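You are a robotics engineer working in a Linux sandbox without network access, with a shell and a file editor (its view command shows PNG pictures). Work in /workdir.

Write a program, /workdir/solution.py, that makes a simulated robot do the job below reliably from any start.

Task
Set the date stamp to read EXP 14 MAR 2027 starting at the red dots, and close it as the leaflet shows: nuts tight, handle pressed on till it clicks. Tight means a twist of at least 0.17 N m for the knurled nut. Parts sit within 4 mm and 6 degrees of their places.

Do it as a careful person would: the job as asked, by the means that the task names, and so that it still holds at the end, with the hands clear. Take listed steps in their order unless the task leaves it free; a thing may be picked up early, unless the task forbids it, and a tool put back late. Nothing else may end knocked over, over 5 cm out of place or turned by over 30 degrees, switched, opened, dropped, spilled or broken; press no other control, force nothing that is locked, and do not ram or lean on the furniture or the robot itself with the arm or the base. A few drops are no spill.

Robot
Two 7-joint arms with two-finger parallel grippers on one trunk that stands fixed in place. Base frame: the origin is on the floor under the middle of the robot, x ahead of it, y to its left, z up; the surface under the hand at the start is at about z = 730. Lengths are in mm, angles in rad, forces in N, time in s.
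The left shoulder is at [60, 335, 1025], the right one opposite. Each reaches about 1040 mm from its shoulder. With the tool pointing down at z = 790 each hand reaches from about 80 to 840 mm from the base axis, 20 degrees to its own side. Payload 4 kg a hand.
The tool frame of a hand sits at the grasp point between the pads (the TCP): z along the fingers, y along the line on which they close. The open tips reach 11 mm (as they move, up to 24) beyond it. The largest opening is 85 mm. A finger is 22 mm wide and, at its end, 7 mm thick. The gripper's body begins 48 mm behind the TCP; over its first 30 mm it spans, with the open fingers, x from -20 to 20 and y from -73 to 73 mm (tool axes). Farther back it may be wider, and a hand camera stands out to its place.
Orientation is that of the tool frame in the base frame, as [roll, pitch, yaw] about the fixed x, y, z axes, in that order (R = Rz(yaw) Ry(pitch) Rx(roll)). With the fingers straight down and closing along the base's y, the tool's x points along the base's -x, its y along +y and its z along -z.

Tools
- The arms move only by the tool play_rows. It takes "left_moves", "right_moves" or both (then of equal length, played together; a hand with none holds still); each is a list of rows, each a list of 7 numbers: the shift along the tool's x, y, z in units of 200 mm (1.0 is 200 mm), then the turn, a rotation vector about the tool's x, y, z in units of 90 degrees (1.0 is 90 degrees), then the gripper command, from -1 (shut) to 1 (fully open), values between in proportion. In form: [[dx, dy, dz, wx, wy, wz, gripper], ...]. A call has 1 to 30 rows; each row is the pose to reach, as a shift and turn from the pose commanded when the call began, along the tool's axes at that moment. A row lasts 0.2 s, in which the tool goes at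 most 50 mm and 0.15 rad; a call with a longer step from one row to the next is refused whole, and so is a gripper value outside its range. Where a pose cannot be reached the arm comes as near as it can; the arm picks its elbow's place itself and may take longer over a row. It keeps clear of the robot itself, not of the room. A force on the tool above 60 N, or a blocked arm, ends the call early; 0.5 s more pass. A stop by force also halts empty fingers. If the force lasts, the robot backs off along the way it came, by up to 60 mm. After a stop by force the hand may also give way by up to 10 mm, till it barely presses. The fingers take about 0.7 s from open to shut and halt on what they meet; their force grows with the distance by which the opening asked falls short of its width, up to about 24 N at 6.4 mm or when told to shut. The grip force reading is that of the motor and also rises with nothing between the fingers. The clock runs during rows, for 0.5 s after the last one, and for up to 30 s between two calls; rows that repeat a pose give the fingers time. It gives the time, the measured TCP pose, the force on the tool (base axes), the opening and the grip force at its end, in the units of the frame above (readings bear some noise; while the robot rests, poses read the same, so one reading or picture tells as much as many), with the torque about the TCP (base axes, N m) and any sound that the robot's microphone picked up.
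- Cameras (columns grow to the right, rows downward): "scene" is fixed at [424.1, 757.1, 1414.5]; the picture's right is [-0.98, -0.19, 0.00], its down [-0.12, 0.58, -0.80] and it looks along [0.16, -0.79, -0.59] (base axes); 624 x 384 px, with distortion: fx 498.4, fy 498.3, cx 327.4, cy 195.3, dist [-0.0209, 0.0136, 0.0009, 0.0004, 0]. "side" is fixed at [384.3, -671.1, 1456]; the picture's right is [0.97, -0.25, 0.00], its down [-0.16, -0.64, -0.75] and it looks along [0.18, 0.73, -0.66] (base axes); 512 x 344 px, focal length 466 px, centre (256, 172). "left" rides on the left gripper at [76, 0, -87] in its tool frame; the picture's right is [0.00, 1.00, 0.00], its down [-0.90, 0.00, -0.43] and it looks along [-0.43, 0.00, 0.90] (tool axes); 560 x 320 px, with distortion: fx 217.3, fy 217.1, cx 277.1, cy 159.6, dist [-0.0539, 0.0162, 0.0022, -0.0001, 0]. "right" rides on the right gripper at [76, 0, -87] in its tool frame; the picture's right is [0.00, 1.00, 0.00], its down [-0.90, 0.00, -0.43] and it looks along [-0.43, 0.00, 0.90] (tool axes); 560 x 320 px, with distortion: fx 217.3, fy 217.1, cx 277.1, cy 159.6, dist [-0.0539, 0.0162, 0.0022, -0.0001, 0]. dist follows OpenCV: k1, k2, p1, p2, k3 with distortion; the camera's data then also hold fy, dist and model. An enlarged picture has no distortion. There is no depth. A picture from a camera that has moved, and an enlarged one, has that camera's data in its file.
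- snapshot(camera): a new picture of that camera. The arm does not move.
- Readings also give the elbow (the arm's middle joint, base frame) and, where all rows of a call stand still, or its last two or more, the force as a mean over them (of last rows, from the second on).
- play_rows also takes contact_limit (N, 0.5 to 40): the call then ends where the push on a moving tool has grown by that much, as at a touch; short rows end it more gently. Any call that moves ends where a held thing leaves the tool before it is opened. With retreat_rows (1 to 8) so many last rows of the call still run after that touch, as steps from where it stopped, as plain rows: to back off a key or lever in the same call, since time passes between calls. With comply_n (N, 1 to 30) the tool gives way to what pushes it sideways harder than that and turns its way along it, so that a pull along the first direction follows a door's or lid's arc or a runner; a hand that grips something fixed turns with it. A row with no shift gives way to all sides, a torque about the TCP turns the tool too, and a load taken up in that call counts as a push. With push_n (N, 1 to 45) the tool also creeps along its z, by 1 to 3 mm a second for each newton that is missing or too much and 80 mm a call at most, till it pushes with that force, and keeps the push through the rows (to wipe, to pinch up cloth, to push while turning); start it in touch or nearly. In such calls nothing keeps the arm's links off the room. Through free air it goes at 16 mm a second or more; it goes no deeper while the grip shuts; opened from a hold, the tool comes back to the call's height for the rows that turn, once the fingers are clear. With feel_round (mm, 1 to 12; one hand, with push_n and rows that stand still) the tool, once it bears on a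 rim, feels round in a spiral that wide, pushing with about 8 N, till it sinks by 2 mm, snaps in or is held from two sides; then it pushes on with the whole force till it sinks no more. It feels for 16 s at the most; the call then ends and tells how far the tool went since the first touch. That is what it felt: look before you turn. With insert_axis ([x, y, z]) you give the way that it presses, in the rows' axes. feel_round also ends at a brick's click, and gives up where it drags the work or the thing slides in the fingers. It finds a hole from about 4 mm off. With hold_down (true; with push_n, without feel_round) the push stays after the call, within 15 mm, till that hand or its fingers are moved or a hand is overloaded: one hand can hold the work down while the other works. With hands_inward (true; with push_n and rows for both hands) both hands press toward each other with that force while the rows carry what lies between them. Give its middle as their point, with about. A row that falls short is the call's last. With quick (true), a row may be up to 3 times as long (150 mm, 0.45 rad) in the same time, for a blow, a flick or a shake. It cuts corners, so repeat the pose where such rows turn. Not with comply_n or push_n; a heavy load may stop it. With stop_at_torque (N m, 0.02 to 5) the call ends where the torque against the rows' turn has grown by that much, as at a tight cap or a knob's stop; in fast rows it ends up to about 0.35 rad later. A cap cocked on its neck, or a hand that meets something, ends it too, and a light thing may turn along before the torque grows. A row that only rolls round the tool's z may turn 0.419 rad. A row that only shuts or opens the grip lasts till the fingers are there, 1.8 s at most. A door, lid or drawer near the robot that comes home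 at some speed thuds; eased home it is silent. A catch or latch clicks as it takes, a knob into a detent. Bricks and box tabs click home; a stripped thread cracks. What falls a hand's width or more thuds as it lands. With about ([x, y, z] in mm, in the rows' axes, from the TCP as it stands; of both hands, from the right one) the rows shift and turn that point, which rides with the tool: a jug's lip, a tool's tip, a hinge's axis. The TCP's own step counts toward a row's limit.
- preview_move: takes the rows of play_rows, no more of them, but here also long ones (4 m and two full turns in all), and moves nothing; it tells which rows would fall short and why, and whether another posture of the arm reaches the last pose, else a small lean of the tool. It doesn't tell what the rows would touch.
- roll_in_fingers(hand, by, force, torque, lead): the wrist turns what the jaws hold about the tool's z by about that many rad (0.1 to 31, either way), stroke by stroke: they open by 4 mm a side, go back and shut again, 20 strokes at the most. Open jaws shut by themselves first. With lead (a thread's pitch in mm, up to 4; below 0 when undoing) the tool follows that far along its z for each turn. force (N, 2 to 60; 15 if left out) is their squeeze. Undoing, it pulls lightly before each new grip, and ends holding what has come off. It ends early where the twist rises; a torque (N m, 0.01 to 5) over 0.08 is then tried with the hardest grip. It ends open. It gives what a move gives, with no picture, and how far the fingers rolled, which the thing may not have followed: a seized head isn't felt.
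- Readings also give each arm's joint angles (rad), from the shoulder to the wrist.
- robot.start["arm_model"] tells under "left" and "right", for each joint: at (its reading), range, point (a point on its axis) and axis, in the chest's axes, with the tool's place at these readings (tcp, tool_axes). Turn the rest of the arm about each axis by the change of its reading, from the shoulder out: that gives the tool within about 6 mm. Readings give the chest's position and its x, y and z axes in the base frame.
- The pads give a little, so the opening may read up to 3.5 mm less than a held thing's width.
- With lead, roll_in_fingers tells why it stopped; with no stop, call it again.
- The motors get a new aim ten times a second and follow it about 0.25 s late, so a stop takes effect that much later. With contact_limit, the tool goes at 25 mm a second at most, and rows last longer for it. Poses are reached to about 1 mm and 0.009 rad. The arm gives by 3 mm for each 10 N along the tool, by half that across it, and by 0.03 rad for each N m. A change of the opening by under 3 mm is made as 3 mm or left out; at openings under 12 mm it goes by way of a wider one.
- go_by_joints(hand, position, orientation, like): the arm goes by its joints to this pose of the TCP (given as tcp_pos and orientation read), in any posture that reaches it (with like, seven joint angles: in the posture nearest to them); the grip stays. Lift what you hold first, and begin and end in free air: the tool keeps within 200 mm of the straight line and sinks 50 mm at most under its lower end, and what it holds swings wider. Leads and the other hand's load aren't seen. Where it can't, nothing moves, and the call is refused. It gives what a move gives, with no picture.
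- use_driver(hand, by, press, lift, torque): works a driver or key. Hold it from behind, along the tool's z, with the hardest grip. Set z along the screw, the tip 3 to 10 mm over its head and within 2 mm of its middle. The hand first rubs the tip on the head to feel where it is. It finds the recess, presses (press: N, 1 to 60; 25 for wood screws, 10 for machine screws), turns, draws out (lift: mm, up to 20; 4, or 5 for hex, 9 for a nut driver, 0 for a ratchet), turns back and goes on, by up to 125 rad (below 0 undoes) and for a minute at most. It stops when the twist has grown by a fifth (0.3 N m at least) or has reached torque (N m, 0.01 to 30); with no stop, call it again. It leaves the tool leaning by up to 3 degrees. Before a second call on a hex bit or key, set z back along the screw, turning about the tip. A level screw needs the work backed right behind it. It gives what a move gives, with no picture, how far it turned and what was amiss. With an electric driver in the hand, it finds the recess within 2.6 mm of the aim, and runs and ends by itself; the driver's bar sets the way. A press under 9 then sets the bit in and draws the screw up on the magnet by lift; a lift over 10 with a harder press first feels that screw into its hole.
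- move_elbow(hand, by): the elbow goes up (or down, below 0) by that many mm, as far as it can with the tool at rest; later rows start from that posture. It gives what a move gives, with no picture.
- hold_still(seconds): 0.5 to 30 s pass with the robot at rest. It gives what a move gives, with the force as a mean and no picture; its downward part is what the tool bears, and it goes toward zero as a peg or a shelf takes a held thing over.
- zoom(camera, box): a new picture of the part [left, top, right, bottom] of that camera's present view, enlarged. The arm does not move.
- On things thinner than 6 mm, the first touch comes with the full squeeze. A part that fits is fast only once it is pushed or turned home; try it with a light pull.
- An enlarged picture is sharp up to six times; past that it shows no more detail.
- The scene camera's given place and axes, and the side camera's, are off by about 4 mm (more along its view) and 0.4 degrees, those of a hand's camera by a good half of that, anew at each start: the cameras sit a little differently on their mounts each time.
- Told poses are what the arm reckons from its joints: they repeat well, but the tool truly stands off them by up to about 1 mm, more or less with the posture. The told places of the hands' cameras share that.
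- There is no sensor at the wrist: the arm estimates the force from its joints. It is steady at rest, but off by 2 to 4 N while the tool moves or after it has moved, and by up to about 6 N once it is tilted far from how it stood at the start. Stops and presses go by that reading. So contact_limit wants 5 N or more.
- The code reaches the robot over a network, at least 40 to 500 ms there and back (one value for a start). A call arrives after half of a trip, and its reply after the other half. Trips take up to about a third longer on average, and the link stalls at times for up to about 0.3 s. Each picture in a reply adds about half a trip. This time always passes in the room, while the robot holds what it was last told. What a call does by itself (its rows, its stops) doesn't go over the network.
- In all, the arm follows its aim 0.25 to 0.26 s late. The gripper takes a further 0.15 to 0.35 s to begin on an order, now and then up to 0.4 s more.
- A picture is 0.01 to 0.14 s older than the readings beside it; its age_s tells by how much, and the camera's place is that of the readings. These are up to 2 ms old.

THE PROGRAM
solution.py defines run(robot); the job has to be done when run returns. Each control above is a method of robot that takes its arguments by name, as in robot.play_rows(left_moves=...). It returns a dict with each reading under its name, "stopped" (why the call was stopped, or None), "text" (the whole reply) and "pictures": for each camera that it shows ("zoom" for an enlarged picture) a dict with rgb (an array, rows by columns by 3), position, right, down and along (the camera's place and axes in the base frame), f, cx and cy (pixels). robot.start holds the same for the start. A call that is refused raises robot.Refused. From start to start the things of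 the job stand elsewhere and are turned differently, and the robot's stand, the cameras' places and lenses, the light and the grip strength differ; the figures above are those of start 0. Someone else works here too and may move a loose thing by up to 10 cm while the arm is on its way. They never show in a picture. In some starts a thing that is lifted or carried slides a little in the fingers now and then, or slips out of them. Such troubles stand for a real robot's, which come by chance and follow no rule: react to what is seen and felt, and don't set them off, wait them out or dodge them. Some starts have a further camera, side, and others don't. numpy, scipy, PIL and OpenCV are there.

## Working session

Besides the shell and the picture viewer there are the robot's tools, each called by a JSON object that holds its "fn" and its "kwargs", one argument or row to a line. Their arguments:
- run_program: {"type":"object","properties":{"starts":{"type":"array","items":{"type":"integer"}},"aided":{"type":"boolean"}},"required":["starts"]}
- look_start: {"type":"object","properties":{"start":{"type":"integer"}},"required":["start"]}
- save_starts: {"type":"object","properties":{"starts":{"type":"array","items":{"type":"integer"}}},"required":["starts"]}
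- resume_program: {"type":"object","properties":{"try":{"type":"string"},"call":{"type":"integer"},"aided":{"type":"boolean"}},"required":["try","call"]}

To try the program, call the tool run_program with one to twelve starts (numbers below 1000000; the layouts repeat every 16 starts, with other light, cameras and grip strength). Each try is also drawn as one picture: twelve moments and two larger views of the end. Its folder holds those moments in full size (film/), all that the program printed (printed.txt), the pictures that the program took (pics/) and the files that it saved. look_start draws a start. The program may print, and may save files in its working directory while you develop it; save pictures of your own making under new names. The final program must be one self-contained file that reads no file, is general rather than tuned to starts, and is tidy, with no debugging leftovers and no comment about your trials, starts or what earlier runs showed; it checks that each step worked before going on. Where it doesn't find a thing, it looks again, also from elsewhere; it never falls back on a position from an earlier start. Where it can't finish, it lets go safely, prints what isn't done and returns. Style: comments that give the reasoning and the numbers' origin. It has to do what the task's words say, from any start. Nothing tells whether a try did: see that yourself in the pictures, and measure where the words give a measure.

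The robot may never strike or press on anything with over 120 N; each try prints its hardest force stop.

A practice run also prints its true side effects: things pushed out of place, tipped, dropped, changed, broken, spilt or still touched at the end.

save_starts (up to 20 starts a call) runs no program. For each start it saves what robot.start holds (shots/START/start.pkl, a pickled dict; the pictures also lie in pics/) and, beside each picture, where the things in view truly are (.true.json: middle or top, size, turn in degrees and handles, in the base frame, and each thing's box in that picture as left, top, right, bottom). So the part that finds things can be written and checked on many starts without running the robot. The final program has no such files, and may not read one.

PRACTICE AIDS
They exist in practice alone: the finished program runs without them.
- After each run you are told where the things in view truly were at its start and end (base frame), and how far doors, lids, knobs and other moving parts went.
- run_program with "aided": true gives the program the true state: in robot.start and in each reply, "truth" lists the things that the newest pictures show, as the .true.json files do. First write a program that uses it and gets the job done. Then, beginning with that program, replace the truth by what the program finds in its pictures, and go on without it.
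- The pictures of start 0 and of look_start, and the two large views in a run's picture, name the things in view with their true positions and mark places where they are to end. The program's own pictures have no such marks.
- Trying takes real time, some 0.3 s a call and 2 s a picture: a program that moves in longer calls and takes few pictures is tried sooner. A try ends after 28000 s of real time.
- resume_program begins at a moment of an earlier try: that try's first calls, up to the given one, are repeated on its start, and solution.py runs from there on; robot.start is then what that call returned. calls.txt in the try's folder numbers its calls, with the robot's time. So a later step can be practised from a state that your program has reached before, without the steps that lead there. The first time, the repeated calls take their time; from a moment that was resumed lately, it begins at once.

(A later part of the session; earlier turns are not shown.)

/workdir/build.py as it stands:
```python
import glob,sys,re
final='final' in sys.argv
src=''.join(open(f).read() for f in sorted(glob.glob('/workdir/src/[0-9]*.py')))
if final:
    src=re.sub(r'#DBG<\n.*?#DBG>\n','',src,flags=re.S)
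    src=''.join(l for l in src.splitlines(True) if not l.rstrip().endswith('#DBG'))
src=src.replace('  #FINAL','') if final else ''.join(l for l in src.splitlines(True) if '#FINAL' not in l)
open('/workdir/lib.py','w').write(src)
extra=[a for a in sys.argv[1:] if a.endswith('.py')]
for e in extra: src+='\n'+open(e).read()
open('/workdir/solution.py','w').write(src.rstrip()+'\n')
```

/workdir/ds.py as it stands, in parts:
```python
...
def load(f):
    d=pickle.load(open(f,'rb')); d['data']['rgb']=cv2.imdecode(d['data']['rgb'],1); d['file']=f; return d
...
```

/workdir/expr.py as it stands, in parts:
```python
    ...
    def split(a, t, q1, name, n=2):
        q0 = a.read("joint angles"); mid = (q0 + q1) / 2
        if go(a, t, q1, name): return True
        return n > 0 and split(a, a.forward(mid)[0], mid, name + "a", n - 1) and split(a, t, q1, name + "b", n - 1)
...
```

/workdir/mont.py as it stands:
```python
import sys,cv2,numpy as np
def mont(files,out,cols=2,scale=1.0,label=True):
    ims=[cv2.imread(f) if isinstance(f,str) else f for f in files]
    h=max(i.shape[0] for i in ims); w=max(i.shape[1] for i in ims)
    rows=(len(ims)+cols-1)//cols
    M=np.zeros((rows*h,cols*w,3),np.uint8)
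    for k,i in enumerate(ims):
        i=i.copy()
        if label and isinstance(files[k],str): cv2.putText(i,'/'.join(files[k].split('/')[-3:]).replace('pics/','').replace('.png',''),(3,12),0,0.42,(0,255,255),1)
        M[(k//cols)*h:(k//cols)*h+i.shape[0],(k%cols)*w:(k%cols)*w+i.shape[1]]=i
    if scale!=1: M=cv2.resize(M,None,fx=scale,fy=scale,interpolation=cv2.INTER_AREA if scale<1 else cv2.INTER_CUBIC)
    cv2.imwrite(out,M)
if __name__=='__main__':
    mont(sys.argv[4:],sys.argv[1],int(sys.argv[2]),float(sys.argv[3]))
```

{"fn": "run_program", "kwargs": {
  "starts": [137,129,135,130],
  "aided": true
}}

```text
start 137: the program ran to its end; ended at 1576 s after 573 calls; force stops 0; side effects: none; picture: runs/051_start137/film.png
truly, at the start (base frame, mm): expiry type block middle [651.0, -209.0, 758.0], turned 25.0 degrees; figure one type block middle [574.0, 73.0, 758.0], turned -59.0 degrees; figure four type block middle [711.0, -189.0, 758.0], turned 6.0 degrees; march type block middle [633.0, 217.0, 758.0], turned -165.0 degrees; figure two type block middle [526.0, -201.0, 758.0], turned -42.0 degrees; figure zero type block middle [537.0, -7.0, 758.0], turned -63.0 degrees; figure two type block middle [707.0, 229.0, 758.0], turned 100.0 degrees; figure seven type block middle [585.0, 342.0, 758.0], turned 79.0 degrees; brass wedge middle [728.0, -126.0, 756.0], turned -178.0 degrees; clear back plate middle [774.0, 75.0, 755.0], turned -89.0 degrees; knurled nut middle [727.0, 361.0, 748.0], turned 153.0 degrees; knurled nut middle [718.0, 300.0, 748.0], turned -120.0 degrees; stamp handle middle [779.0, -140.0, 757.0], turned -132.0 degrees; may type block middle [555.0, -90.0, 758.0], turned -95.0 degrees; figure three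 type block middle [645.0, -165.0, 758.0], turned -90.0 degrees; figure five type block middle [565.0, 110.0, 758.0], turned -87.0 degrees
truly, at the end (base frame, mm): expiry type block middle [695.0, 138.0, 760.0], turned -90.0 degrees; figure one type block middle [695.0, 117.0, 760.0], turned -90.0 degrees; figure four type block middle [695.0, 103.0, 760.0], turned -90.0 degrees; march type block middle [695.0, 82.0, 760.0], turned -90.0 degrees; figure two type block middle [696.0, 33.0, 760.0], turned -90.0 degrees; figure zero type block middle [696.0, 47.0, 760.0], turned -90.0 degrees; figure two type block middle [695.0, 61.0, 760.0], turned -90.0 degrees; figure seven type block middle [696.0, 19.0, 760.0], turned -90.0 degrees; brass wedge middle [696.0, 4.0, 763.0], turned -90.0 degrees; clear back plate middle [696.0, 74.0, 790.0], turned -90.0 degrees; knurled nut middle [696.0, -20.0, 793.0], turned 101.0 degrees; knurled nut middle [696.0, 168.0, 794.0], turned -126.0 degrees; stamp handle middle [696.0, 74.0, 822.0], turned 96.0 degrees
Setback: the handle left the fingers.
The stamp is set to EXP 14 MAR 2027 and closed.

start 129: the program ran to its end; ended at 1437 s after 503 calls; force stops 0; side effects: none; picture: runs/051_start129/film.png
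truly, at the start (base frame, mm): expiry type block middle [622.0, -56.0, 758.0], turned -158.0 degrees; figure one type block middle [623.0, 222.0, 758.0], turned 58.0 degrees; figure four type block middle [782.0, 224.0, 758.0], turned -84.0 degrees; march type block middle [571.0, 200.0, 758.0], turned -47.0 degrees; figure two type block middle [742.0, -30.0, 758.0], turned -9.0 degrees; figure zero type block middle [607.0, 23.0, 758.0], turned -148.0 degrees; figure two type block middle [613.0, 74.0, 758.0], turned 50.0 degrees; figure seven type block middle [559.0, 280.0, 758.0], turned 32.0 degrees; brass wedge middle [511.0, 125.0, 756.0], turned 118.0 degrees; clear back plate middle [790.0, 75.0, 755.0], turned -90.0 degrees; knurled nut middle [709.0, 316.0, 748.0], turned -179.0 degrees; knurled nut middle [745.0, 245.0, 748.0], turned -90.0 degrees; stamp handle middle [703.0, -163.0, 757.0], turned -149.0 degrees; may type block middle [555.0, -90.0, 758.0], turned -95.0 degrees; figure three type block middle [645.0, -165.0, 758.0], turned -90.0 degrees; figure five type block middle [565.0, 110.0, 758.0], turned -87.0 degrees
truly, at the end (base frame, mm): expiry type block middle [696.0, 138.0, 760.0], turned -90.0 degrees; figure one type block middle [696.0, 117.0, 760.0], turned -90.0 degrees; figure four type block middle [696.0, 103.0, 760.0], turned -90.0 degrees; march type block middle [696.0, 82.0, 760.0], turned -90.0 degrees; figure two type block middle [696.0, 33.0, 760.0], turned -90.0 degrees; figure zero type block middle [695.0, 47.0, 760.0], turned -90.0 degrees; figure two type block middle [695.0, 61.0, 760.0], turned -90.0 degrees; figure seven type block middle [696.0, 18.0, 760.0], turned -90.0 degrees; brass wedge middle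 [695.0, 4.0, 763.0], turned -90.0 degrees; clear back plate middle [696.0, 74.0, 790.0], turned -90.0 degrees; knurled nut middle [695.0, -20.0, 793.0], turned 133.0 degrees; knurled nut middle [696.0, 168.0, 794.0], turned -97.0 degrees; stamp handle middle [696.0, 74.0, 822.0], turned -155.0 degrees
The stamp is set to EXP 14 MAR 2027 and closed.

start 135: the program ran to its end; ended at 1537 s after 598 calls; force stops 0; side effects: none; picture: runs/051_start135/film.png
truly, at the start (base frame, mm): expiry type block middle [500.0, -111.0, 758.0], turned -58.0 degrees; figure one type block middle [614.0, 44.0, 758.0], turned -41.0 degrees; figure four type block middle [798.0, 136.0, 758.0], turned -38.0 degrees; march type block middle [595.0, 133.0, 758.0], turned -9.0 degrees; figure two type block middle [743.0, -169.0, 758.0], turned -2.0 degrees; figure zero type block middle [704.0, -157.0, 758.0], turned -179.0 degrees; figure two type block middle [499.0, 33.0, 758.0], turned 38.0 degrees; figure seven type block middle [639.0, 141.0, 758.0], turned -20.0 degrees; brass wedge middle [654.0, 214.0, 756.0], turned 50.0 degrees; clear back plate middle [790.0, -25.0, 755.0], turned -90.0 degrees; knurled nut middle [724.0, 222.0, 748.0], turned 75.0 degrees; knurled nut middle [748.0, 71.0, 748.0], turned -7.0 degrees; stamp handle middle [751.0, -260.0, 757.0], turned 124.0 degrees; may type block middle [555.0, -190.0, 758.0], turned -95.0 degrees; figure three type block middle [645.0, -265.0, 758.0], turned -90.0 degrees; figure five type block middle [565.0, 10.0, 758.0], turned -87.0 degrees
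truly, at the end (base frame, mm): expiry type block middle [695.0, 40.0, 760.0], turned -90.0 degrees; figure one type block middle [695.0, 19.0, 760.0], turned -90.0 degrees; figure four type block middle [695.0, 5.0, 760.0], turned -90.0 degrees; march type block middle [695.0, -16.0, 760.0], turned -90.0 degrees; figure two type block middle [694.0, -37.0, 760.0], turned -90.0 degrees; figure zero type block middle [695.0, -51.0, 760.0], turned -90.0 degrees; figure two type block middle [695.0, -65.0, 760.0], turned -90.0 degrees; figure seven type block middle [695.0, -80.0, 760.0], turned -90.0 degrees; brass wedge middle [694.0, -95.0, 763.0], turned -90.0 degrees; clear back plate middle [695.0, -25.0, 790.0], turned -91.0 degrees; knurled nut middle [695.0, -118.0, 793.0], turned 12.0 degrees; knurled nut middle [696.0, 70.0, 794.0], turned 21.0 degrees; stamp handle middle [695.0, -25.0, 822.0], turned 173.0 degrees
Setback: the MAR does not go into its place.
The stamp is set to EXP 14 MAR 2027 and closed.

start 130: the program ran to its end; ended at 2002 s after 747 calls; force stops 0; side effects: none; picture: runs/051_start130/film.png
truly, at the start (base frame, mm): expiry type block middle [513.0, -263.0, 758.0], turned -21.0 degrees; figure one type block middle [625.0, 120.0, 758.0], turned -44.0 degrees; figure four type block middle [607.0, -106.0, 758.0], turned 66.0 degrees; march type block middle [507.0, 66.0, 758.0], turned 164.0 degrees; figure two type block middle [629.0, 78.0, 758.0], turned -68.0 degrees; figure zero type block middle [508.0, -100.0, 758.0], turned -172.0 degrees; figure two type block middle [720.0, 337.0, 745.0], turned -90.0 degrees; figure seven type block middle [794.0, 208.0, 758.0], turned 53.0 degrees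; brass wedge middle [496.0, -219.0, 756.0], turned -155.0 degrees; clear back plate middle [749.0, 11.0, 755.0], turned -86.0 degrees; knurled nut middle [807.0, 272.0, 748.0], turned 15.0 degrees; knurled nut middle [716.0, 197.0, 748.0], turned -115.0 degrees; stamp handle middle [714.0, -143.0, 757.0], turned 77.0 degrees; may type block middle [555.0, -140.0, 758.0], turned -95.0 degrees; figure three type block middle [645.0, -215.0, 758.0], turned -90.0 degrees; figure five type block middle [565.0, 60.0, 758.0], turned -87.0 degrees
truly, at the end (base frame, mm): expiry type block middle [696.0, 88.0, 760.0], turned -90.0 degrees; figure one type block middle [695.0, 67.0, 760.0], turned -90.0 degrees; figure four type block middle [696.0, 53.0, 760.0], turned -90.0 degrees; march type block middle [695.0, 32.0, 760.0], turned -90.0 degrees; figure two type block middle [695.0, 11.0, 760.0], turned -90.0 degrees; figure zero type block middle [695.0, -3.0, 760.0], turned -90.0 degrees; figure two type block middle [695.0, -17.0, 760.0], turned -90.0 degrees; figure seven type block middle [695.0, -31.0, 760.0], turned -90.0 degrees; brass wedge middle [694.0, -46.0, 763.0], turned -90.0 degrees; clear back plate middle [695.0, 24.0, 790.0], turned -91.0 degrees; knurled nut middle [695.0, -69.0, 793.0], turned -103.0 degrees; knurled nut middle [696.0, 119.0, 794.0], turned 89.0 degrees; stamp handle middle [695.0, 24.0, 822.0], turned 126.0 degrees
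Setback: the MAR left the fingers.
Setback: the tipped block left the fingers.
Setback: the tipped block is not where it was.
Setback: the 2 is not where it was.
Setback: the 7 left the fingers.
Setback: the handle left the fingers.
The stamp is set to EXP 14 MAR 2027 and closed.
```

```bash
cd /workdir && for r in 051_start137 051_start130; do echo "### $r"; grep -B7 "left the fingers" runs/$r/log.txt | grep -v picture | sed -E 's/ F\[.*\] w/ w/' | cut -c1-170; done; awk '/== done 6/{f=1} /== done 7/{f=0} f' runs/051_start130/log.txt | grep -E "^(views|pick|put|MISSED)" | cut -c1-200
```

```text
### 051_start137
seen (array([-0.35, -0.04,  0.  ]), np.float64(-0.0), np.float64(0.87))
  [497] 1394.5 play_rows left  p[589.9, 203.9, 770.2] w51.2 g0.3 
  [498] 1396.2 play_rows left  p[589.9, 204.0, 770.1] w22.4 g44.4 
lift [ 0.  0. 50.] [0. 0. 0.]
  [499] 1397.9 play_rows left  p[589.5, 204.3, 820.1] w22.4 g44.8 
  [500] 1400.5 go_by_joints left  p[594.2, 204.2, 944.1] w0.0 g35.7 stopped (left hand): the held thing left the tool; the commanded pose is now the measured one heard: t
MISSED the handle left the fingers
### 051_start130
seen (array([ 0.38, -0.43,  0.  ]), np.float64(0.02), np.float32(0.99))
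  [164] 335.7 play_rows left  p[508.6, 64.0, 789.0] w38.0 g0.1 
  [165] 337.1 play_rows left  p[508.6, 63.9, 789.0] w22.0 g26.7 
lift [42.  0. 50.] [42.  0.  0.]
  [166] 338.9 play_rows left  p[551.1, 64.3, 838.4] w22.0 g27.1 
  [167] 342.4 go_by_joints left  p[643.6, 36.5, 842.3] w0.0 g21.9 stopped (left hand): the held thing left the tool; the commanded pose is now the measured one stopped (l
MISSED the MAR left the fingers
--
  [219] 507.9 play_rows right  p[597.6, -34.5, 778.7] w38.0 g0.0 
  [220] 509.4 play_rows right  p[597.7, -34.7, 778.6] w22.0 g27.4 
lift [ 0.  0. 50.] [0. 0. 0.]
  [221] 511.0 play_rows right  p[597.6, -34.6, 829.1] w22.0 g26.4 
put [594.7 144.4 759.4] [-180.   55.]
  [222] 512.2 go_by_joints right  p[597.0, -34.8, 879.3] w20.0 g1.9  heard: thud
  [223] 512.9 go_by_joints right  p[597.2, -34.7, 879.3] w0.0 g21.9 stopped (right hand): the held thing left the tool; the commanded pose is now the measured one stopped
MISSED the tipped block left the fingers
--
seen (array([ 0.07, -0.01,  0.  ]), np.float64(-0.13), np.float32(0.98))
  [460] 1024.0 play_rows left  p[788.9, 209.9, 784.6] w13.9 g26.4 
lift [ 0.  0. 50.] [0. 0. 0.]
  [461] 1025.7 play_rows left  p[789.1, 210.9, 835.0] w13.9 g26.9 
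put [595.2 -15.6 759.4] [-180.    4.]
  [462] 1027.2 go_by_joints left  p[785.9, 200.8, 834.5] w0.0 g21.3 stopped (left hand): the held thing left the tool; the commanded pose is now the measured one stopped 
MISSED the 7 left the fingers
--
  [685] 1887.2 play_rows left {'contact_limit': 8.0} p[685.1, -142.4, 774.4] w46.7 g0.0 
seen (array([ 1.39, -0.85,  0.  ]), np.float64(-1.44), np.float64(0.87))
  [687] 1888.2 play_rows left  p[687.2, -143.1, 775.9] w46.7 g0.0 
  [688] 1890.3 play_rows left  p[687.1, -142.9, 775.2] w35.1 g26.9 
lift [ 0.  0. 50.] [0. 0. 0.]
  [689] 1892.1 play_rows left  p[686.8, -142.2, 824.6] w18.3 g1.8 stopped in row 5 (left hand): the held thing left the tool; the commanded pose is now the measured one s
MISSED the handle left the fingers
MISSED the 2 is not where it was
views (array([720.8, 336.7, 742.7]), 60, np.float64(0.59)) (array([721.2, 336.4, 744.1]), 52, np.float64(0.82)) (array([721.2, 336.4, 744.1]), 52, np.float64(0.82)) (array([721.3, 336.3, 743.6]), 54, 
pick tipped block left [721.2 336.4 744.1] [721.  335.7 772.1] [-89.   3.] 38.0 [-21.7   0.   17.7] 0.59
put [595.2 -15.6 759.4] [-90.  55.]
pick 2 right [596.6 -17.8 759.4] [596.6 -23.3 788.4] [90.  0.] 38.0 [ 5.5  0.  29. ] 0.57
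```

```bash
cd /workdir && python3 build.py final && cp solution.py solution_052.py && cp -r src src_052 && python3 -c "import solution" && awk 'length>120' solution.py | wc -l; grep -c -E "DBG|pickle|link\.log" solution.py
```

```text
0
0
```

{"fn": "run_program", "kwargs": {
  "starts": [140,141,142,143,144,145,162,147,148,149,150,152]
}}

```text
start 140: the program ran to its end; ended at 1434 s after 499 calls; force stops 0; side effects: none; picture: runs/052_start140/film.png
truly, at the start (base frame, mm): expiry type block middle [669.0, -75.0, 758.0], turned -38.0 degrees; figure one type block middle [347.0, -9.0, 758.0], turned 160.0 degrees; figure four type block middle [465.0, 12.0, 758.0], turned -79.0 degrees; march type block middle [651.0, -124.0, 758.0], turned -137.0 degrees; figure two type block middle [884.0, 68.0, 758.0], turned -46.0 degrees; figure zero type block middle [512.0, -175.0, 758.0], turned -35.0 degrees; figure two type block middle [445.0, 88.0, 758.0], turned -31.0 degrees; figure seven type block middle [373.0, -118.0, 758.0], turned 34.0 degrees; brass wedge middle [834.0, -100.0, 756.0], turned 155.0 degrees; clear back plate middle [625.0, 90.0, 755.0], turned 0.0 degrees; knurled nut middle [367.0, 120.0, 748.0], turned -59.0 degrees; knurled nut middle [394.0, 47.0, 748.0], turned -175.0 degrees; stamp handle middle [853.0, 24.0, 757.0], turned 159.0 degrees; figure five type block middle [590.0, -135.0, 758.0], turned 3.0 degrees; leaflet middle [625.0, 234.0, 875.0], turned 0.0 degrees; stamp frame middle [625.0, -5.0, 772.0], turned 0.0 degrees
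truly, at the end (base frame, mm): expiry type block middle [561.0, -5.0, 760.0], turned 0.0 degrees; figure one type block middle [582.0, -5.0, 760.0], turned 0.0 degrees; figure four type block middle [596.0, -5.0, 760.0], turned 0.0 degrees; march type block middle [617.0, -5.0, 760.0], turned 0.0 degrees; figure two type block middle [666.0, -6.0, 760.0], turned 0.0 degrees; figure zero type block middle [652.0, -6.0, 760.0], turned 0.0 degrees; figure two type block middle [638.0, -6.0, 760.0], turned 0.0 degrees; figure seven type block middle [680.0, -6.0, 760.0], turned 0.0 degrees; brass wedge middle [695.0, -5.0, 763.0], turned 180.0 degrees; clear back plate middle [625.0, -5.0, 790.0], turned 0.0 degrees; knurled nut middle [719.0, -5.0, 793.0], turned -71.0 degrees; knurled nut middle [531.0, -5.0, 794.0], turned -141.0 degrees; stamp handle middle [625.0, -5.0, 822.0], turned -133.0 degrees
The stamp is set to EXP 14 MAR 2027 and closed.

start 141: the program ran to its end; ended at 1343 s after 515 calls; force stops 0; side effects: none; picture: runs/052_start141/film.png
truly, at the start (base frame, mm): expiry type block middle [597.0, 27.0, 758.0], turned 9.0 degrees; figure one type block middle [724.0, 136.0, 758.0], turned -80.0 degrees; figure four type block middle [542.0, -133.0, 758.0], turned 76.0 degrees; march type block middle [707.0, 175.0, 758.0], turned 100.0 degrees; figure two type block middle [692.0, -259.0, 758.0], turned -99.0 degrees; figure zero type block middle [511.0, -222.0, 758.0], turned 174.0 degrees; figure two type block middle [567.0, -53.0, 758.0], turned 37.0 degrees; figure seven type block middle [632.0, -180.0, 758.0], turned -110.0 degrees; brass wedge middle [569.0, 119.0, 756.0], turned 168.0 degrees; clear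 back plate middle [799.0, -266.0, 755.0], turned -89.0 degrees; knurled nut middle [761.0, 177.0, 748.0], turned 133.0 degrees; knurled nut middle [788.0, 96.0, 748.0], turned 110.0 degrees; stamp handle middle [738.0, -299.0, 757.0], turned 156.0 degrees; may type block middle [555.0, -290.0, 758.0], turned -95.0 degrees; figure three type block middle [645.0, -365.0, 758.0], turned -90.0 degrees; figure five type block middle [565.0, -90.0, 758.0], turned -87.0 degrees
truly, at the end (base frame, mm): expiry type block middle [695.0, -61.0, 760.0], turned -90.0 degrees; figure one type block middle [695.0, -82.0, 760.0], turned -90.0 degrees; figure four type block middle [695.0, -96.0, 760.0], turned -90.0 degrees; march type block middle [695.0, -117.0, 760.0], turned -90.0 degrees; figure two type block middle [695.0, -138.0, 760.0], turned -90.0 degrees; figure zero type block middle [696.0, -152.0, 760.0], turned -90.0 degrees; figure two type block middle [696.0, -166.0, 760.0], turned -90.0 degrees; figure seven type block middle [696.0, -180.0, 760.0], turned -90.0 degrees; brass wedge middle [695.0, -196.0, 763.0], turned -90.0 degrees; clear back plate middle [696.0, -125.0, 790.0], turned -90.0 degrees; knurled nut middle [696.0, -219.0, 793.0], turned 89.0 degrees; knurled nut middle [695.0, -31.0, 794.0], turned 118.0 degrees; stamp handle middle [696.0, -126.0, 822.0], turned 128.0 degrees
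The stamp is set to EXP 14 MAR 2027 and closed.

start 142: the program ran to its end; ended at 1870 s after 706 calls; force stops 0; side effects: none; picture: runs/052_start142/film.png
truly, at the start (base frame, mm): expiry type block middle [787.0, -149.0, 758.0], turned -12.0 degrees; figure one type block middle [682.0, 273.0, 758.0], turned -5.0 degrees; figure four type block middle [499.0, 10.0, 758.0], turned 113.0 degrees; march type block middle [637.0, 39.0, 758.0], turned -27.0 degrees; figure two type block middle [562.0, 77.0, 758.0], turned -21.0 degrees; figure zero type block middle [504.0, 223.0, 758.0], turned -23.0 degrees; figure two type block middle [741.0, 158.0, 758.0], turned -122.0 degrees; figure seven type block middle [711.0, 354.0, 758.0], turned 29.0 degrees; brass wedge middle [712.0, -206.0, 756.0], turned -128.0 degrees; clear back plate middle [790.0, 75.0, 755.0], turned -90.0 degrees; knurled nut middle [727.0, 261.0, 748.0], turned -20.0 degrees; knurled nut middle [743.0, 212.0, 748.0], turned -155.0 degrees; stamp handle middle [724.0, -161.0, 757.0], turned -53.0 degrees; may type block middle [555.0, -90.0, 758.0], turned -95.0 degrees; figure three type block middle [645.0, -165.0, 758.0], turned -90.0 degrees; figure five type block middle [565.0, 110.0, 758.0], turned -87.0 degrees
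truly, at the end (base frame, mm): expiry type block middle [695.0, 139.0, 760.0], turned -90.0 degrees; figure one type block middle [695.0, 118.0, 760.0], turned -90.0 degrees; figure four type block middle [695.0, 104.0, 760.0], turned -90.0 degrees; march type block middle [695.0, 83.0, 760.0], turned -90.0 degrees; figure two type block middle [695.0, 34.0, 760.0], turned -90.0 degrees; figure zero type block middle [694.0, 48.0, 760.0], turned -90.0 degrees; figure two type block middle [694.0, 62.0, 760.0], turned -90.0 degrees; figure seven type block middle [694.0, 20.0, 760.0], turned -90.0 degrees; brass wedge middle [694.0, 5.0, 763.0], turned 90.0 degrees; clear back plate middle [695.0, 75.0, 790.0], turned -91.0 degrees; knurled nut middle [695.0, -19.0, 793.0], turned -59.0 degrees; knurled nut middle [695.0, 169.0, 794.0], turned -179.0 degrees; stamp handle middle [695.0, 75.0, 822.0], turned -127.0 degrees
Setback: the EXP has moved.
Setback: the 4 does not look the same from other sides.
Setback: the 0 does not look the same from other sides.
Setback: the 0 does not look the same from other sides.
Setback: the plate has slid in the fingers.
The stamp is set to EXP 14 MAR 2027 and closed.

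start 143: the program ran to its end; ended at 1391 s after 510 calls; force stops 0; side effects: none; picture: runs/052_start143/film.png
truly, at the start (base frame, mm): expiry type block middle [637.0, -37.0, 758.0], turned 102.0 degrees; figure one type block middle [753.0, 320.0, 758.0], turned 128.0 degrees; figure four type block middle [534.0, 194.0, 758.0], turned 54.0 degrees; march type block middle [803.0, 168.0, 758.0], turned 56.0 degrees; figure two type block middle [610.0, -179.0, 758.0], turned -6.0 degrees; figure zero type block middle [511.0, -49.0, 758.0], turned -46.0 degrees; figure two type block middle [603.0, 134.0, 758.0], turned 172.0 degrees; figure seven type block middle [589.0, 253.0, 758.0], turned -57.0 degrees; brass wedge middle [650.0, 27.0, 756.0], turned -133.0 degrees; clear back plate middle [790.0, 25.0, 755.0], turned -90.0 degrees; knurled nut middle [717.0, 176.0, 748.0], turned 86.0 degrees; knurled nut middle [745.0, 88.0, 748.0], turned -165.0 degrees; stamp handle middle [739.0, -115.0, 757.0], turned 135.0 degrees; may type block middle [555.0, -140.0, 758.0], turned -95.0 degrees; figure three type block middle [645.0, -215.0, 758.0], turned -90.0 degrees; figure five type block middle [565.0, 60.0, 758.0], turned -87.0 degrees
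truly, at the end (base frame, mm): expiry type block middle [695.0, 88.0, 760.0], turned -90.0 degrees; figure one type block middle [695.0, 67.0, 760.0], turned -90.0 degrees; figure four type block middle [695.0, 53.0, 760.0], turned -90.0 degrees; march type block middle [695.0, 32.0, 760.0], turned -90.0 degrees; figure two type block middle [695.0, -17.0, 760.0], turned -90.0 degrees; figure zero type block middle [696.0, -3.0, 760.0], turned -90.0 degrees; figure two type block middle [695.0, 11.0, 760.0], turned -90.0 degrees; figure seven type block middle [696.0, -31.0, 760.0], turned -90.0 degrees; brass wedge middle [695.0, -47.0, 763.0], turned -90.0 degrees; clear back plate middle [696.0, 25.0, 790.0], turned -90.0 degrees; knurled nut middle [696.0, -70.0, 793.0], turned 97.0 degrees; knurled nut middle [695.0, 118.0, 794.0], turned -161.0 degrees; stamp handle middle [696.0, 25.0, 822.0], turned -153.0 degrees
Setback: the MAR has moved.
The stamp is set to EXP 14 MAR 2027 and closed.

start 144: the program ran to its end; ended at 1740 s after 683 calls; force stops 0; side effects: none; picture: runs/052_start144/film.png
truly, at the start (base frame, mm): expiry type block middle [659.0, -268.0, 758.0], turned -38.0 degrees; figure one type block middle [650.0, -100.0, 758.0], turned -10.0 degrees; figure four type block middle [553.0, -260.0, 758.0], turned 112.0 degrees; march type block middle [508.0, -7.0, 758.0], turned -164.0 degrees; figure two type block middle [707.0, -149.0, 758.0], turned -24.0 degrees; figure zero type block middle [497.0, 248.0, 758.0], turned 35.0 degrees; figure two type block middle [631.0, 81.0, 758.0], turned 61.0 degrees; figure seven type block middle [750.0, 313.0, 758.0], turned -7.0 degrees; brass wedge middle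 [665.0, 285.0, 756.0], turned 176.0 degrees; clear back plate middle [772.0, 55.0, 755.0], turned 102.0 degrees; knurled nut middle [794.0, 320.0, 748.0], turned 83.0 degrees; knurled nut middle [797.0, 214.0, 748.0], turned -61.0 degrees; stamp handle middle [757.0, -116.0, 757.0], turned 86.0 degrees; figure five type block middle [565.0, 60.0, 758.0], turned -87.0 degrees; stamp frame middle [695.0, 25.0, 772.0], turned -90.0 degrees; may type block middle [555.0, -140.0, 758.0], turned -95.0 degrees
truly, at the end (base frame, mm): expiry type block middle [695.0, 88.0, 760.0], turned -90.0 degrees; figure one type block middle [695.0, 67.0, 760.0], turned -90.0 degrees; figure four type block middle [695.0, 53.0, 760.0], turned -90.0 degrees; march type block middle [695.0, 32.0, 760.0], turned -90.0 degrees; figure two type block middle [695.0, -17.0, 760.0], turned -90.0 degrees; figure zero type block middle [695.0, -3.0, 760.0], turned -90.0 degrees; figure two type block middle [695.0, 11.0, 760.0], turned -90.0 degrees; figure seven type block middle [695.0, -32.0, 760.0], turned -90.0 degrees; brass wedge middle [696.0, -47.0, 763.0], turned 90.0 degrees; clear back plate middle [696.0, 24.0, 790.0], turned 90.0 degrees; knurled nut middle [695.0, -70.0, 793.0], turned 38.0 degrees; knurled nut middle [696.0, 118.0, 794.0], turned -68.0 degrees; stamp handle middle [696.0, 24.0, 822.0], turned -126.0 degrees
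Setback: the EXP does not go into its place.
Setback: the 0 left the fingers.
The stamp is set to EXP 14 MAR 2027 and closed.

start 145: the program ran to its end; ended at 1483 s after 560 calls; force stops 0; side effects: none; picture: runs/052_start145/film.png
truly, at the start (base frame, mm): expiry type block middle [622.0, -56.0, 758.0], turned -158.0 degrees; figure one type block middle [623.0, 222.0, 758.0], turned 58.0 degrees; figure four type block middle [782.0, 224.0, 758.0], turned -84.0 degrees; march type block middle [571.0, 200.0, 758.0], turned -47.0 degrees; figure two type block middle [742.0, -30.0, 758.0], turned -9.0 degrees; figure zero type block middle [607.0, 23.0, 758.0], turned -148.0 degrees; figure two type block middle [613.0, 74.0, 758.0], turned 50.0 degrees; figure seven type block middle [559.0, 280.0, 758.0], turned 32.0 degrees; brass wedge middle [511.0, 125.0, 756.0], turned 118.0 degrees; clear back plate middle [790.0, 75.0, 755.0], turned -90.0 degrees; knurled nut middle [709.0, 316.0, 748.0], turned -179.0 degrees; knurled nut middle [745.0, 245.0, 748.0], turned -90.0 degrees; stamp handle middle [703.0, -163.0, 757.0], turned -149.0 degrees; may type block middle [555.0, -90.0, 758.0], turned -95.0 degrees; figure five type block middle [565.0, 110.0, 758.0], turned -87.0 degrees; figure three type block middle [645.0, -165.0, 758.0], turned -90.0 degrees
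truly, at the end (base frame, mm): expiry type block middle [696.0, 139.0, 760.0], turned -90.0 degrees; figure one type block middle [695.0, 118.0, 760.0], turned -90.0 degrees; figure four type block middle [695.0, 104.0, 760.0], turned -90.0 degrees; march type block middle [695.0, 83.0, 760.0], turned -90.0 degrees; figure two type block middle [694.0, 34.0, 760.0], turned -91.0 degrees; figure zero type block middle [695.0, 48.0, 760.0], turned -90.0 degrees; figure two type block middle [694.0, 62.0, 760.0], turned -90.0 degrees; figure seven type block middle [695.0, 20.0, 760.0], turned -90.0 degrees; brass wedge middle [694.0, 6.0, 763.0], turned -91.0 degrees; clear back plate middle [695.0, 75.0, 790.0], turned -91.0 degrees; knurled nut middle [694.0, -19.0, 793.0], turned 144.0 degrees; knurled nut middle [696.0, 169.0, 794.0], turned -49.0 degrees; stamp handle middle [695.0, 75.0, 822.0], turned -15.0 degrees
Setback: the EXP has moved.
Setback: the 0 does not go into its place.
The stamp is set to EXP 14 MAR 2027 and closed.

start 162: the program ran to its end; ended at 1520 s after 584 calls; force stops 0; side effects: none; picture: runs/052_start162/film.png
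truly, at the start (base frame, mm): expiry type block middle [513.0, -263.0, 758.0], turned -21.0 degrees; figure one type block middle [625.0, 120.0, 758.0], turned -44.0 degrees; figure four type block middle [607.0, -106.0, 758.0], turned 66.0 degrees; march type block middle [507.0, 66.0, 758.0], turned 164.0 degrees; figure two type block middle [629.0, 78.0, 758.0], turned -68.0 degrees; figure zero type block middle [508.0, -100.0, 758.0], turned -172.0 degrees; figure two type block middle [720.0, 337.0, 745.0], turned -90.0 degrees; figure seven type block middle [794.0, 208.0, 758.0], turned 53.0 degrees; brass wedge middle [496.0, -219.0, 756.0], turned -155.0 degrees; clear back plate middle [749.0, 11.0, 755.0], turned -86.0 degrees; knurled nut middle [807.0, 272.0, 748.0], turned 15.0 degrees; knurled nut middle [716.0, 197.0, 748.0], turned -115.0 degrees; stamp handle middle [714.0, -143.0, 757.0], turned 77.0 degrees; may type block middle [555.0, -140.0, 758.0], turned -95.0 degrees; figure five type block middle [565.0, 60.0, 758.0], turned -87.0 degrees; figure three type block middle [645.0, -215.0, 758.0], turned -90.0 degrees
truly, at the end (base frame, mm): expiry type block middle [695.0, 88.0, 760.0], turned -90.0 degrees; figure one type block middle [695.0, 67.0, 760.0], turned -90.0 degrees; figure four type block middle [695.0, 53.0, 760.0], turned -90.0 degrees; march type block middle [695.0, 32.0, 760.0], turned -90.0 degrees; figure two type block middle [695.0, 11.0, 760.0], turned -90.0 degrees; figure zero type block middle [695.0, -3.0, 760.0], turned -91.0 degrees; figure two type block middle [695.0, -17.0, 760.0], turned -91.0 degrees; figure seven type block middle [695.0, -31.0, 760.0], turned -91.0 degrees; brass wedge middle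 [695.0, -46.0, 763.0], turned -91.0 degrees; clear back plate middle [696.0, 24.0, 790.0], turned -90.0 degrees; knurled nut middle [695.0, -70.0, 793.0], turned -88.0 degrees; knurled nut middle [696.0, 118.0, 794.0], turned 38.0 degrees; stamp handle middle [696.0, 24.0, 822.0], turned -36.0 degrees
Setback: the EXP does not look the same from other sides.
Setback: the 2 is not where it was.
The stamp is set to EXP 14 MAR 2027 and closed.

start 147: the program ran to its end; ended at 1318 s after 466 calls; force stops 0; side effects: none; picture: runs/052_start147/film.png
truly, at the start (base frame, mm): expiry type block middle [729.0, 51.0, 758.0], turned 104.0 degrees; figure one type block middle [282.0, -59.0, 758.0], turned 49.0 degrees; figure four type block middle [437.0, -98.0, 758.0], turned -46.0 degrees; march type block middle [327.0, -146.0, 758.0], turned -154.0 degrees; figure two type block middle [696.0, -10.0, 758.0], turned -46.0 degrees; figure zero type block middle [633.0, -17.0, 758.0], turned 145.0 degrees; figure two type block middle [437.0, 32.0, 758.0], turned 137.0 degrees; figure seven type block middle [608.0, -140.0, 758.0], turned -121.0 degrees; brass wedge middle [640.0, -82.0, 756.0], turned -54.0 degrees; clear back plate middle [598.0, 123.0, 755.0], turned 171.0 degrees; knurled nut middle [327.0, 168.0, 748.0], turned 86.0 degrees; knurled nut middle [397.0, 56.0, 748.0], turned 75.0 degrees; stamp handle middle [755.0, 144.0, 757.0], turned 87.0 degrees; leaflet middle [575.0, 284.0, 875.0], turned 0.0 degrees; figure five type block middle [540.0, -85.0, 758.0], turned 3.0 degrees; green work board middle [575.0, 120.0, 740.0], turned 0.0 degrees
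truly, at the end (base frame, mm): expiry type block middle [512.0, 45.0, 760.0], turned 0.0 degrees; figure one type block middle [533.0, 45.0, 760.0], turned 0.0 degrees; figure four type block middle [547.0, 45.0, 760.0], turned 0.0 degrees; march type block middle [568.0, 45.0, 760.0], turned 0.0 degrees; figure two type block middle [589.0, 45.0, 760.0], turned 0.0 degrees; figure zero type block middle [603.0, 45.0, 760.0], turned 0.0 degrees; figure two type block middle [617.0, 45.0, 760.0], turned 0.0 degrees; figure seven type block middle [631.0, 45.0, 760.0], turned 0.0 degrees; brass wedge middle [646.0, 45.0, 763.0], turned 180.0 degrees; clear back plate middle [575.0, 46.0, 790.0], turned 180.0 degrees; knurled nut middle [670.0, 44.0, 793.0], turned 104.0 degrees; knurled nut middle [482.0, 46.0, 794.0], turned 117.0 degrees; stamp handle middle [575.0, 46.0, 822.0], turned -148.0 degrees; leaflet middle [575.0, 284.0, 875.0], turned 0.0 degrees; door lever middle [-11.0, 572.0, 1021.0], turned to -0.0 degrees (shut 0.0, open 40.0)
truly, parts that move: door lever turns from 0 (shut) to 40 (open) degrees: -0 at the start, -0 to -0 on the way, -0 at the end
The stamp is set to EXP 14 MAR 2027 and closed.

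start 148: the program ran to its end; ended at 1542 s after 525 calls; force stops 0; side effects: none; picture: runs/052_start148/film.png
truly, at the start (base frame, mm): expiry type block middle [793.0, -115.0, 758.0], turned -163.0 degrees; figure one type block middle [298.0, -142.0, 758.0], turned -145.0 degrees; figure four type block middle [505.0, -85.0, 758.0], turned 70.0 degrees; march type block middle [449.0, -126.0, 758.0], turned 177.0 degrees; figure two type block middle [763.0, 48.0, 758.0], turned -112.0 degrees; figure zero type block middle [668.0, 90.0, 758.0], turned 123.0 degrees; figure two type block middle [632.0, -46.0, 758.0], turned 81.0 degrees; figure seven type block middle [333.0, 48.0, 758.0], turned -88.0 degrees; brass wedge middle [739.0, -137.0, 756.0], turned -171.0 degrees; clear back plate middle [575.0, 140.0, 755.0], turned 0.0 degrees; knurled nut middle [314.0, 191.0, 748.0], turned 148.0 degrees; knurled nut middle [411.0, 60.0, 748.0], turned 68.0 degrees; stamp handle middle [738.0, 100.0, 757.0], turned -151.0 degrees; leaflet middle [575.0, 284.0, 875.0], turned 0.0 degrees; figure five type block middle [540.0, -85.0, 758.0], turned 3.0 degrees; green work board middle [575.0, 120.0, 740.0], turned 0.0 degrees
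truly, at the end (base frame, mm): expiry type block middle [511.0, 46.0, 760.0], turned 0.0 degrees; figure one type block middle [532.0, 46.0, 760.0], turned 0.0 degrees; figure four type block middle [546.0, 46.0, 760.0], turned 0.0 degrees; march type block middle [567.0, 45.0, 760.0], turned 0.0 degrees; figure two type block middle [616.0, 45.0, 760.0], turned -1.0 degrees; figure zero type block middle [602.0, 45.0, 760.0], turned 0.0 degrees; figure two type block middle [588.0, 45.0, 760.0], turned 0.0 degrees; figure seven type block middle [630.0, 45.0, 760.0], turned 0.0 degrees; brass wedge middle [646.0, 45.0, 763.0], turned 0.0 degrees; clear back plate middle [575.0, 46.0, 790.0], turned -1.0 degrees; knurled nut middle [669.0, 45.0, 793.0], turned -132.0 degrees; knurled nut middle [481.0, 46.0, 794.0], turned 82.0 degrees; stamp handle middle [575.0, 46.0, 822.0], turned -65.0 degrees; leaflet middle [575.0, 284.0, 875.0], turned 0.0 degrees
The stamp is set to EXP 14 MAR 2027 and closed.

start 149: the program ran to its end; ended at 1465 s after 548 calls; force stops 0; side effects: none; picture: runs/052_start149/film.png
truly, at the start (base frame, mm): expiry type block middle [605.0, 16.0, 758.0], turned -95.0 degrees; figure one type block middle [717.0, 120.0, 758.0], turned 144.0 degrees; figure four type block middle [651.0, -42.0, 758.0], turned -161.0 degrees; march type block middle [608.0, 208.0, 758.0], turned 74.0 degrees; figure two type block middle [498.0, -310.0, 758.0], turned -131.0 degrees; figure zero type block middle [715.0, -179.0, 758.0], turned -107.0 degrees; figure two type block middle [628.0, 67.0, 758.0], turned 89.0 degrees; figure seven type block middle [512.0, -15.0, 758.0], turned 167.0 degrees; brass wedge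 middle [497.0, -266.0, 756.0], turned 54.0 degrees; clear back plate middle [790.0, -25.0, 755.0], turned -90.0 degrees; knurled nut middle [725.0, 274.0, 748.0], turned 64.0 degrees; knurled nut middle [736.0, 173.0, 748.0], turned 25.0 degrees; stamp handle middle [711.0, -239.0, 757.0], turned 56.0 degrees; may type block middle [555.0, -190.0, 758.0], turned -95.0 degrees; figure five type block middle [565.0, 10.0, 758.0], turned -87.0 degrees; figure three type block middle [645.0, -265.0, 758.0], turned -90.0 degrees
truly, at the end (base frame, mm): expiry type block middle [695.0, 38.0, 760.0], turned -90.0 degrees; figure one type block middle [695.0, 17.0, 760.0], turned -90.0 degrees; figure four type block middle [695.0, 3.0, 760.0], turned -90.0 degrees; march type block middle [695.0, -18.0, 760.0], turned -90.0 degrees; figure two type block middle [695.0, -67.0, 760.0], turned -91.0 degrees; figure zero type block middle [694.0, -53.0, 760.0], turned -90.0 degrees; figure two type block middle [694.0, -39.0, 760.0], turned -90.0 degrees; figure seven type block middle [694.0, -81.0, 760.0], turned -91.0 degrees; brass wedge middle [694.0, -96.0, 763.0], turned 89.0 degrees; clear back plate middle [695.0, -26.0, 790.0], turned -91.0 degrees; knurled nut middle [694.0, -120.0, 793.0], turned 10.0 degrees; knurled nut middle [696.0, 68.0, 794.0], turned 13.0 degrees; stamp handle middle [695.0, -26.0, 822.0], turned 175.0 degrees
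Setback: the nut has moved.
The stamp is set to EXP 14 MAR 2027 and closed.

start 150: the program ran to its end; ended at 1280 s after 470 calls; force stops 0; side effects: none; picture: runs/052_start150/film.png
truly, at the start (base frame, mm): expiry type block middle [641.0, -48.0, 758.0], turned -38.0 degrees; figure one type block middle [640.0, 173.0, 758.0], turned -131.0 degrees; figure four type block middle [650.0, 77.0, 758.0], turned -167.0 degrees; march type block middle [581.0, 46.0, 758.0], turned 112.0 degrees; figure two type block middle [654.0, -118.0, 758.0], turned -148.0 degrees; figure zero type block middle [628.0, 38.0, 758.0], turned 9.0 degrees; figure two type block middle [743.0, 205.0, 758.0], turned -81.0 degrees; figure seven type block middle [523.0, 255.0, 758.0], turned -156.0 degrees; brass wedge middle [640.0, -204.0, 756.0], turned -40.0 degrees; clear back plate middle [790.0, 75.0, 755.0], turned -90.0 degrees; knurled nut middle [754.0, 354.0, 748.0], turned -104.0 degrees; knurled nut middle [790.0, 306.0, 748.0], turned 74.0 degrees; stamp handle middle [706.0, -172.0, 757.0], turned -99.0 degrees; figure five type block middle [565.0, 110.0, 758.0], turned -87.0 degrees; may type block middle [555.0, -90.0, 758.0], turned -95.0 degrees; figure three type block middle [645.0, -165.0, 758.0], turned -90.0 degrees
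truly, at the end (base frame, mm): expiry type block middle [695.0, 138.0, 760.0], turned -90.0 degrees; figure one type block middle [695.0, 117.0, 760.0], turned -90.0 degrees; figure four type block middle [695.0, 103.0, 760.0], turned -90.0 degrees; march type block middle [695.0, 82.0, 760.0], turned -90.0 degrees; figure two type block middle [695.0, 33.0, 760.0], turned -90.0 degrees; figure zero type block middle [695.0, 47.0, 760.0], turned -90.0 degrees; figure two type block middle [695.0, 61.0, 760.0], turned -90.0 degrees; figure seven type block middle [695.0, 18.0, 760.0], turned -90.0 degrees; brass wedge middle [695.0, 3.0, 763.0], turned -90.0 degrees; clear back plate middle [695.0, 74.0, 790.0], turned -91.0 degrees; knurled nut middle [695.0, -20.0, 793.0], turned -143.0 degrees; knurled nut middle [696.0, 168.0, 794.0], turned 95.0 degrees; stamp handle middle [695.0, 74.0, 822.0], turned -149.0 degrees
The stamp is set to EXP 14 MAR 2027 and closed.

start 152: the program ran to its end; ended at 1625 s after 599 calls; force stops 0; side effects: none; picture: runs/052_start152/film.png
truly, at the start (base frame, mm): expiry type block middle [625.0, -116.0, 758.0], turned 45.0 degrees; figure one type block middle [503.0, 197.0, 758.0], turned 144.0 degrees; figure four type block middle [702.0, -368.0, 737.0], turned -123.0 degrees; march type block middle [792.0, 161.0, 758.0], turned 97.0 degrees; figure two type block middle [718.0, -305.0, 758.0], turned -119.0 degrees; figure zero type block middle [515.0, -165.0, 758.0], turned 154.0 degrees; figure two type block middle [498.0, 255.0, 758.0], turned -114.0 degrees; figure seven type block middle [580.0, 189.0, 758.0], turned 20.0 degrees; brass wedge middle [582.0, 69.0, 756.0],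 turned 156.0 degrees; clear back plate middle [790.0, -25.0, 755.0], turned -90.0 degrees; knurled nut middle [781.0, 260.0, 748.0], turned 176.0 degrees; knurled nut middle [727.0, 180.0, 748.0], turned -132.0 degrees; stamp handle middle [757.0, -255.0, 757.0], turned -28.0 degrees; may type block middle [555.0, -190.0, 758.0], turned -95.0 degrees; figure five type block middle [565.0, 10.0, 758.0], turned -87.0 degrees; figure three type block middle [645.0, -265.0, 758.0], turned -90.0 degrees
truly, at the end (base frame, mm): expiry type block middle [695.0, 39.0, 760.0], turned -90.0 degrees; figure one type block middle [696.0, 18.0, 760.0], turned -90.0 degrees; figure four type block middle [695.0, 4.0, 760.0], turned -90.0 degrees; march type block middle [695.0, -17.0, 760.0], turned -91.0 degrees; figure two type block middle [695.0, -38.0, 760.0], turned -91.0 degrees; figure zero type block middle [695.0, -52.0, 760.0], turned -91.0 degrees; figure two type block middle [695.0, -66.0, 760.0], turned -91.0 degrees; figure seven type block middle [695.0, -80.0, 760.0], turned -91.0 degrees; brass wedge middle [694.0, -95.0, 763.0], turned -90.0 degrees; clear back plate middle [695.0, -25.0, 790.0], turned -91.0 degrees; knurled nut middle [695.0, -119.0, 793.0], turned 132.0 degrees; knurled nut middle [696.0, 69.0, 794.0], turned -96.0 degrees; stamp handle middle [695.0, -25.0, 822.0], turned 144.0 degrees
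Setback: the 7 left the fingers.
The stamp is set to EXP 14 MAR 2027 and closed.
```

```bash
cd /workdir && grep -c "does not look the same" runs/0[345]*/printed.txt | grep -v ":0"; ls runs/052_start142/film | tr '\n' ' '; python3 - <<'EOF'
import json,glob,numpy as np,cv2
from mont import mont
out=[]
for run,T,lo,hi in (('052_start142',(499,10,774),85,330),('052_start142',(504,223,774),85,480),('052_start162',(513,-263,774),70,130)):
  for f in sorted(glob.glob(f'runs/{run}/pics/*_zoom.json'),key=lambda f:int(f.split('/')[-1].split('_')[0])):
    n=int(f.split('/')[-1].split('_')[0])
    d=json.load(open(f)); p=np.array(T,float)-d['position']; R=np.array([d['right'],d['down'],d['along']]); c=R@p
    if c[2]<50 or not lo<n<hi or not 1.9<d['f']/c[2]<3.6: continue
    u=np.array([d['cx'],d['cy']])+d['f']*c[:2]/c[2]
    im=cv2.imread(f[:-4]+'png')
    if np.abs(u-(280,160)).max()<90:
        h=int(32*d['f']/c[2]); u=u.astype(int)
        cr=cv2.resize(cv2.copyMakeBorder(im,h,h,h,h,0)[u[1]:u[1]+2*h,u[0]:u[0]+2*h],(140,140),interpolation=cv2.INTER_CUBIC)
        cv2.putText(cr,f"{run[-3:]}:{n}",(2,14),0,0.45,(0,255,255),1); out.append(cr)
print(len(out)); mont(out[:27],'v/a.png',9,1.0)
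im=cv2.imread('runs/052_start142/film.png'); cv2.imwrite('v/b.png',im[600:,:640])
EOF
```

```text
runs/031_start22/printed.txt:5
runs/041_start126/printed.txt:1
runs/052_start142/printed.txt:3
runs/052_start162/printed.txt:1
00_0s.png 01_45s.png 02_96s.png 03_144s.png 04_247s.png 05_363s.png 06_588s.png 07_820s.png 08_1022s.png 09_1253s.png 10_1606s.png 11_1870s.png 18
```

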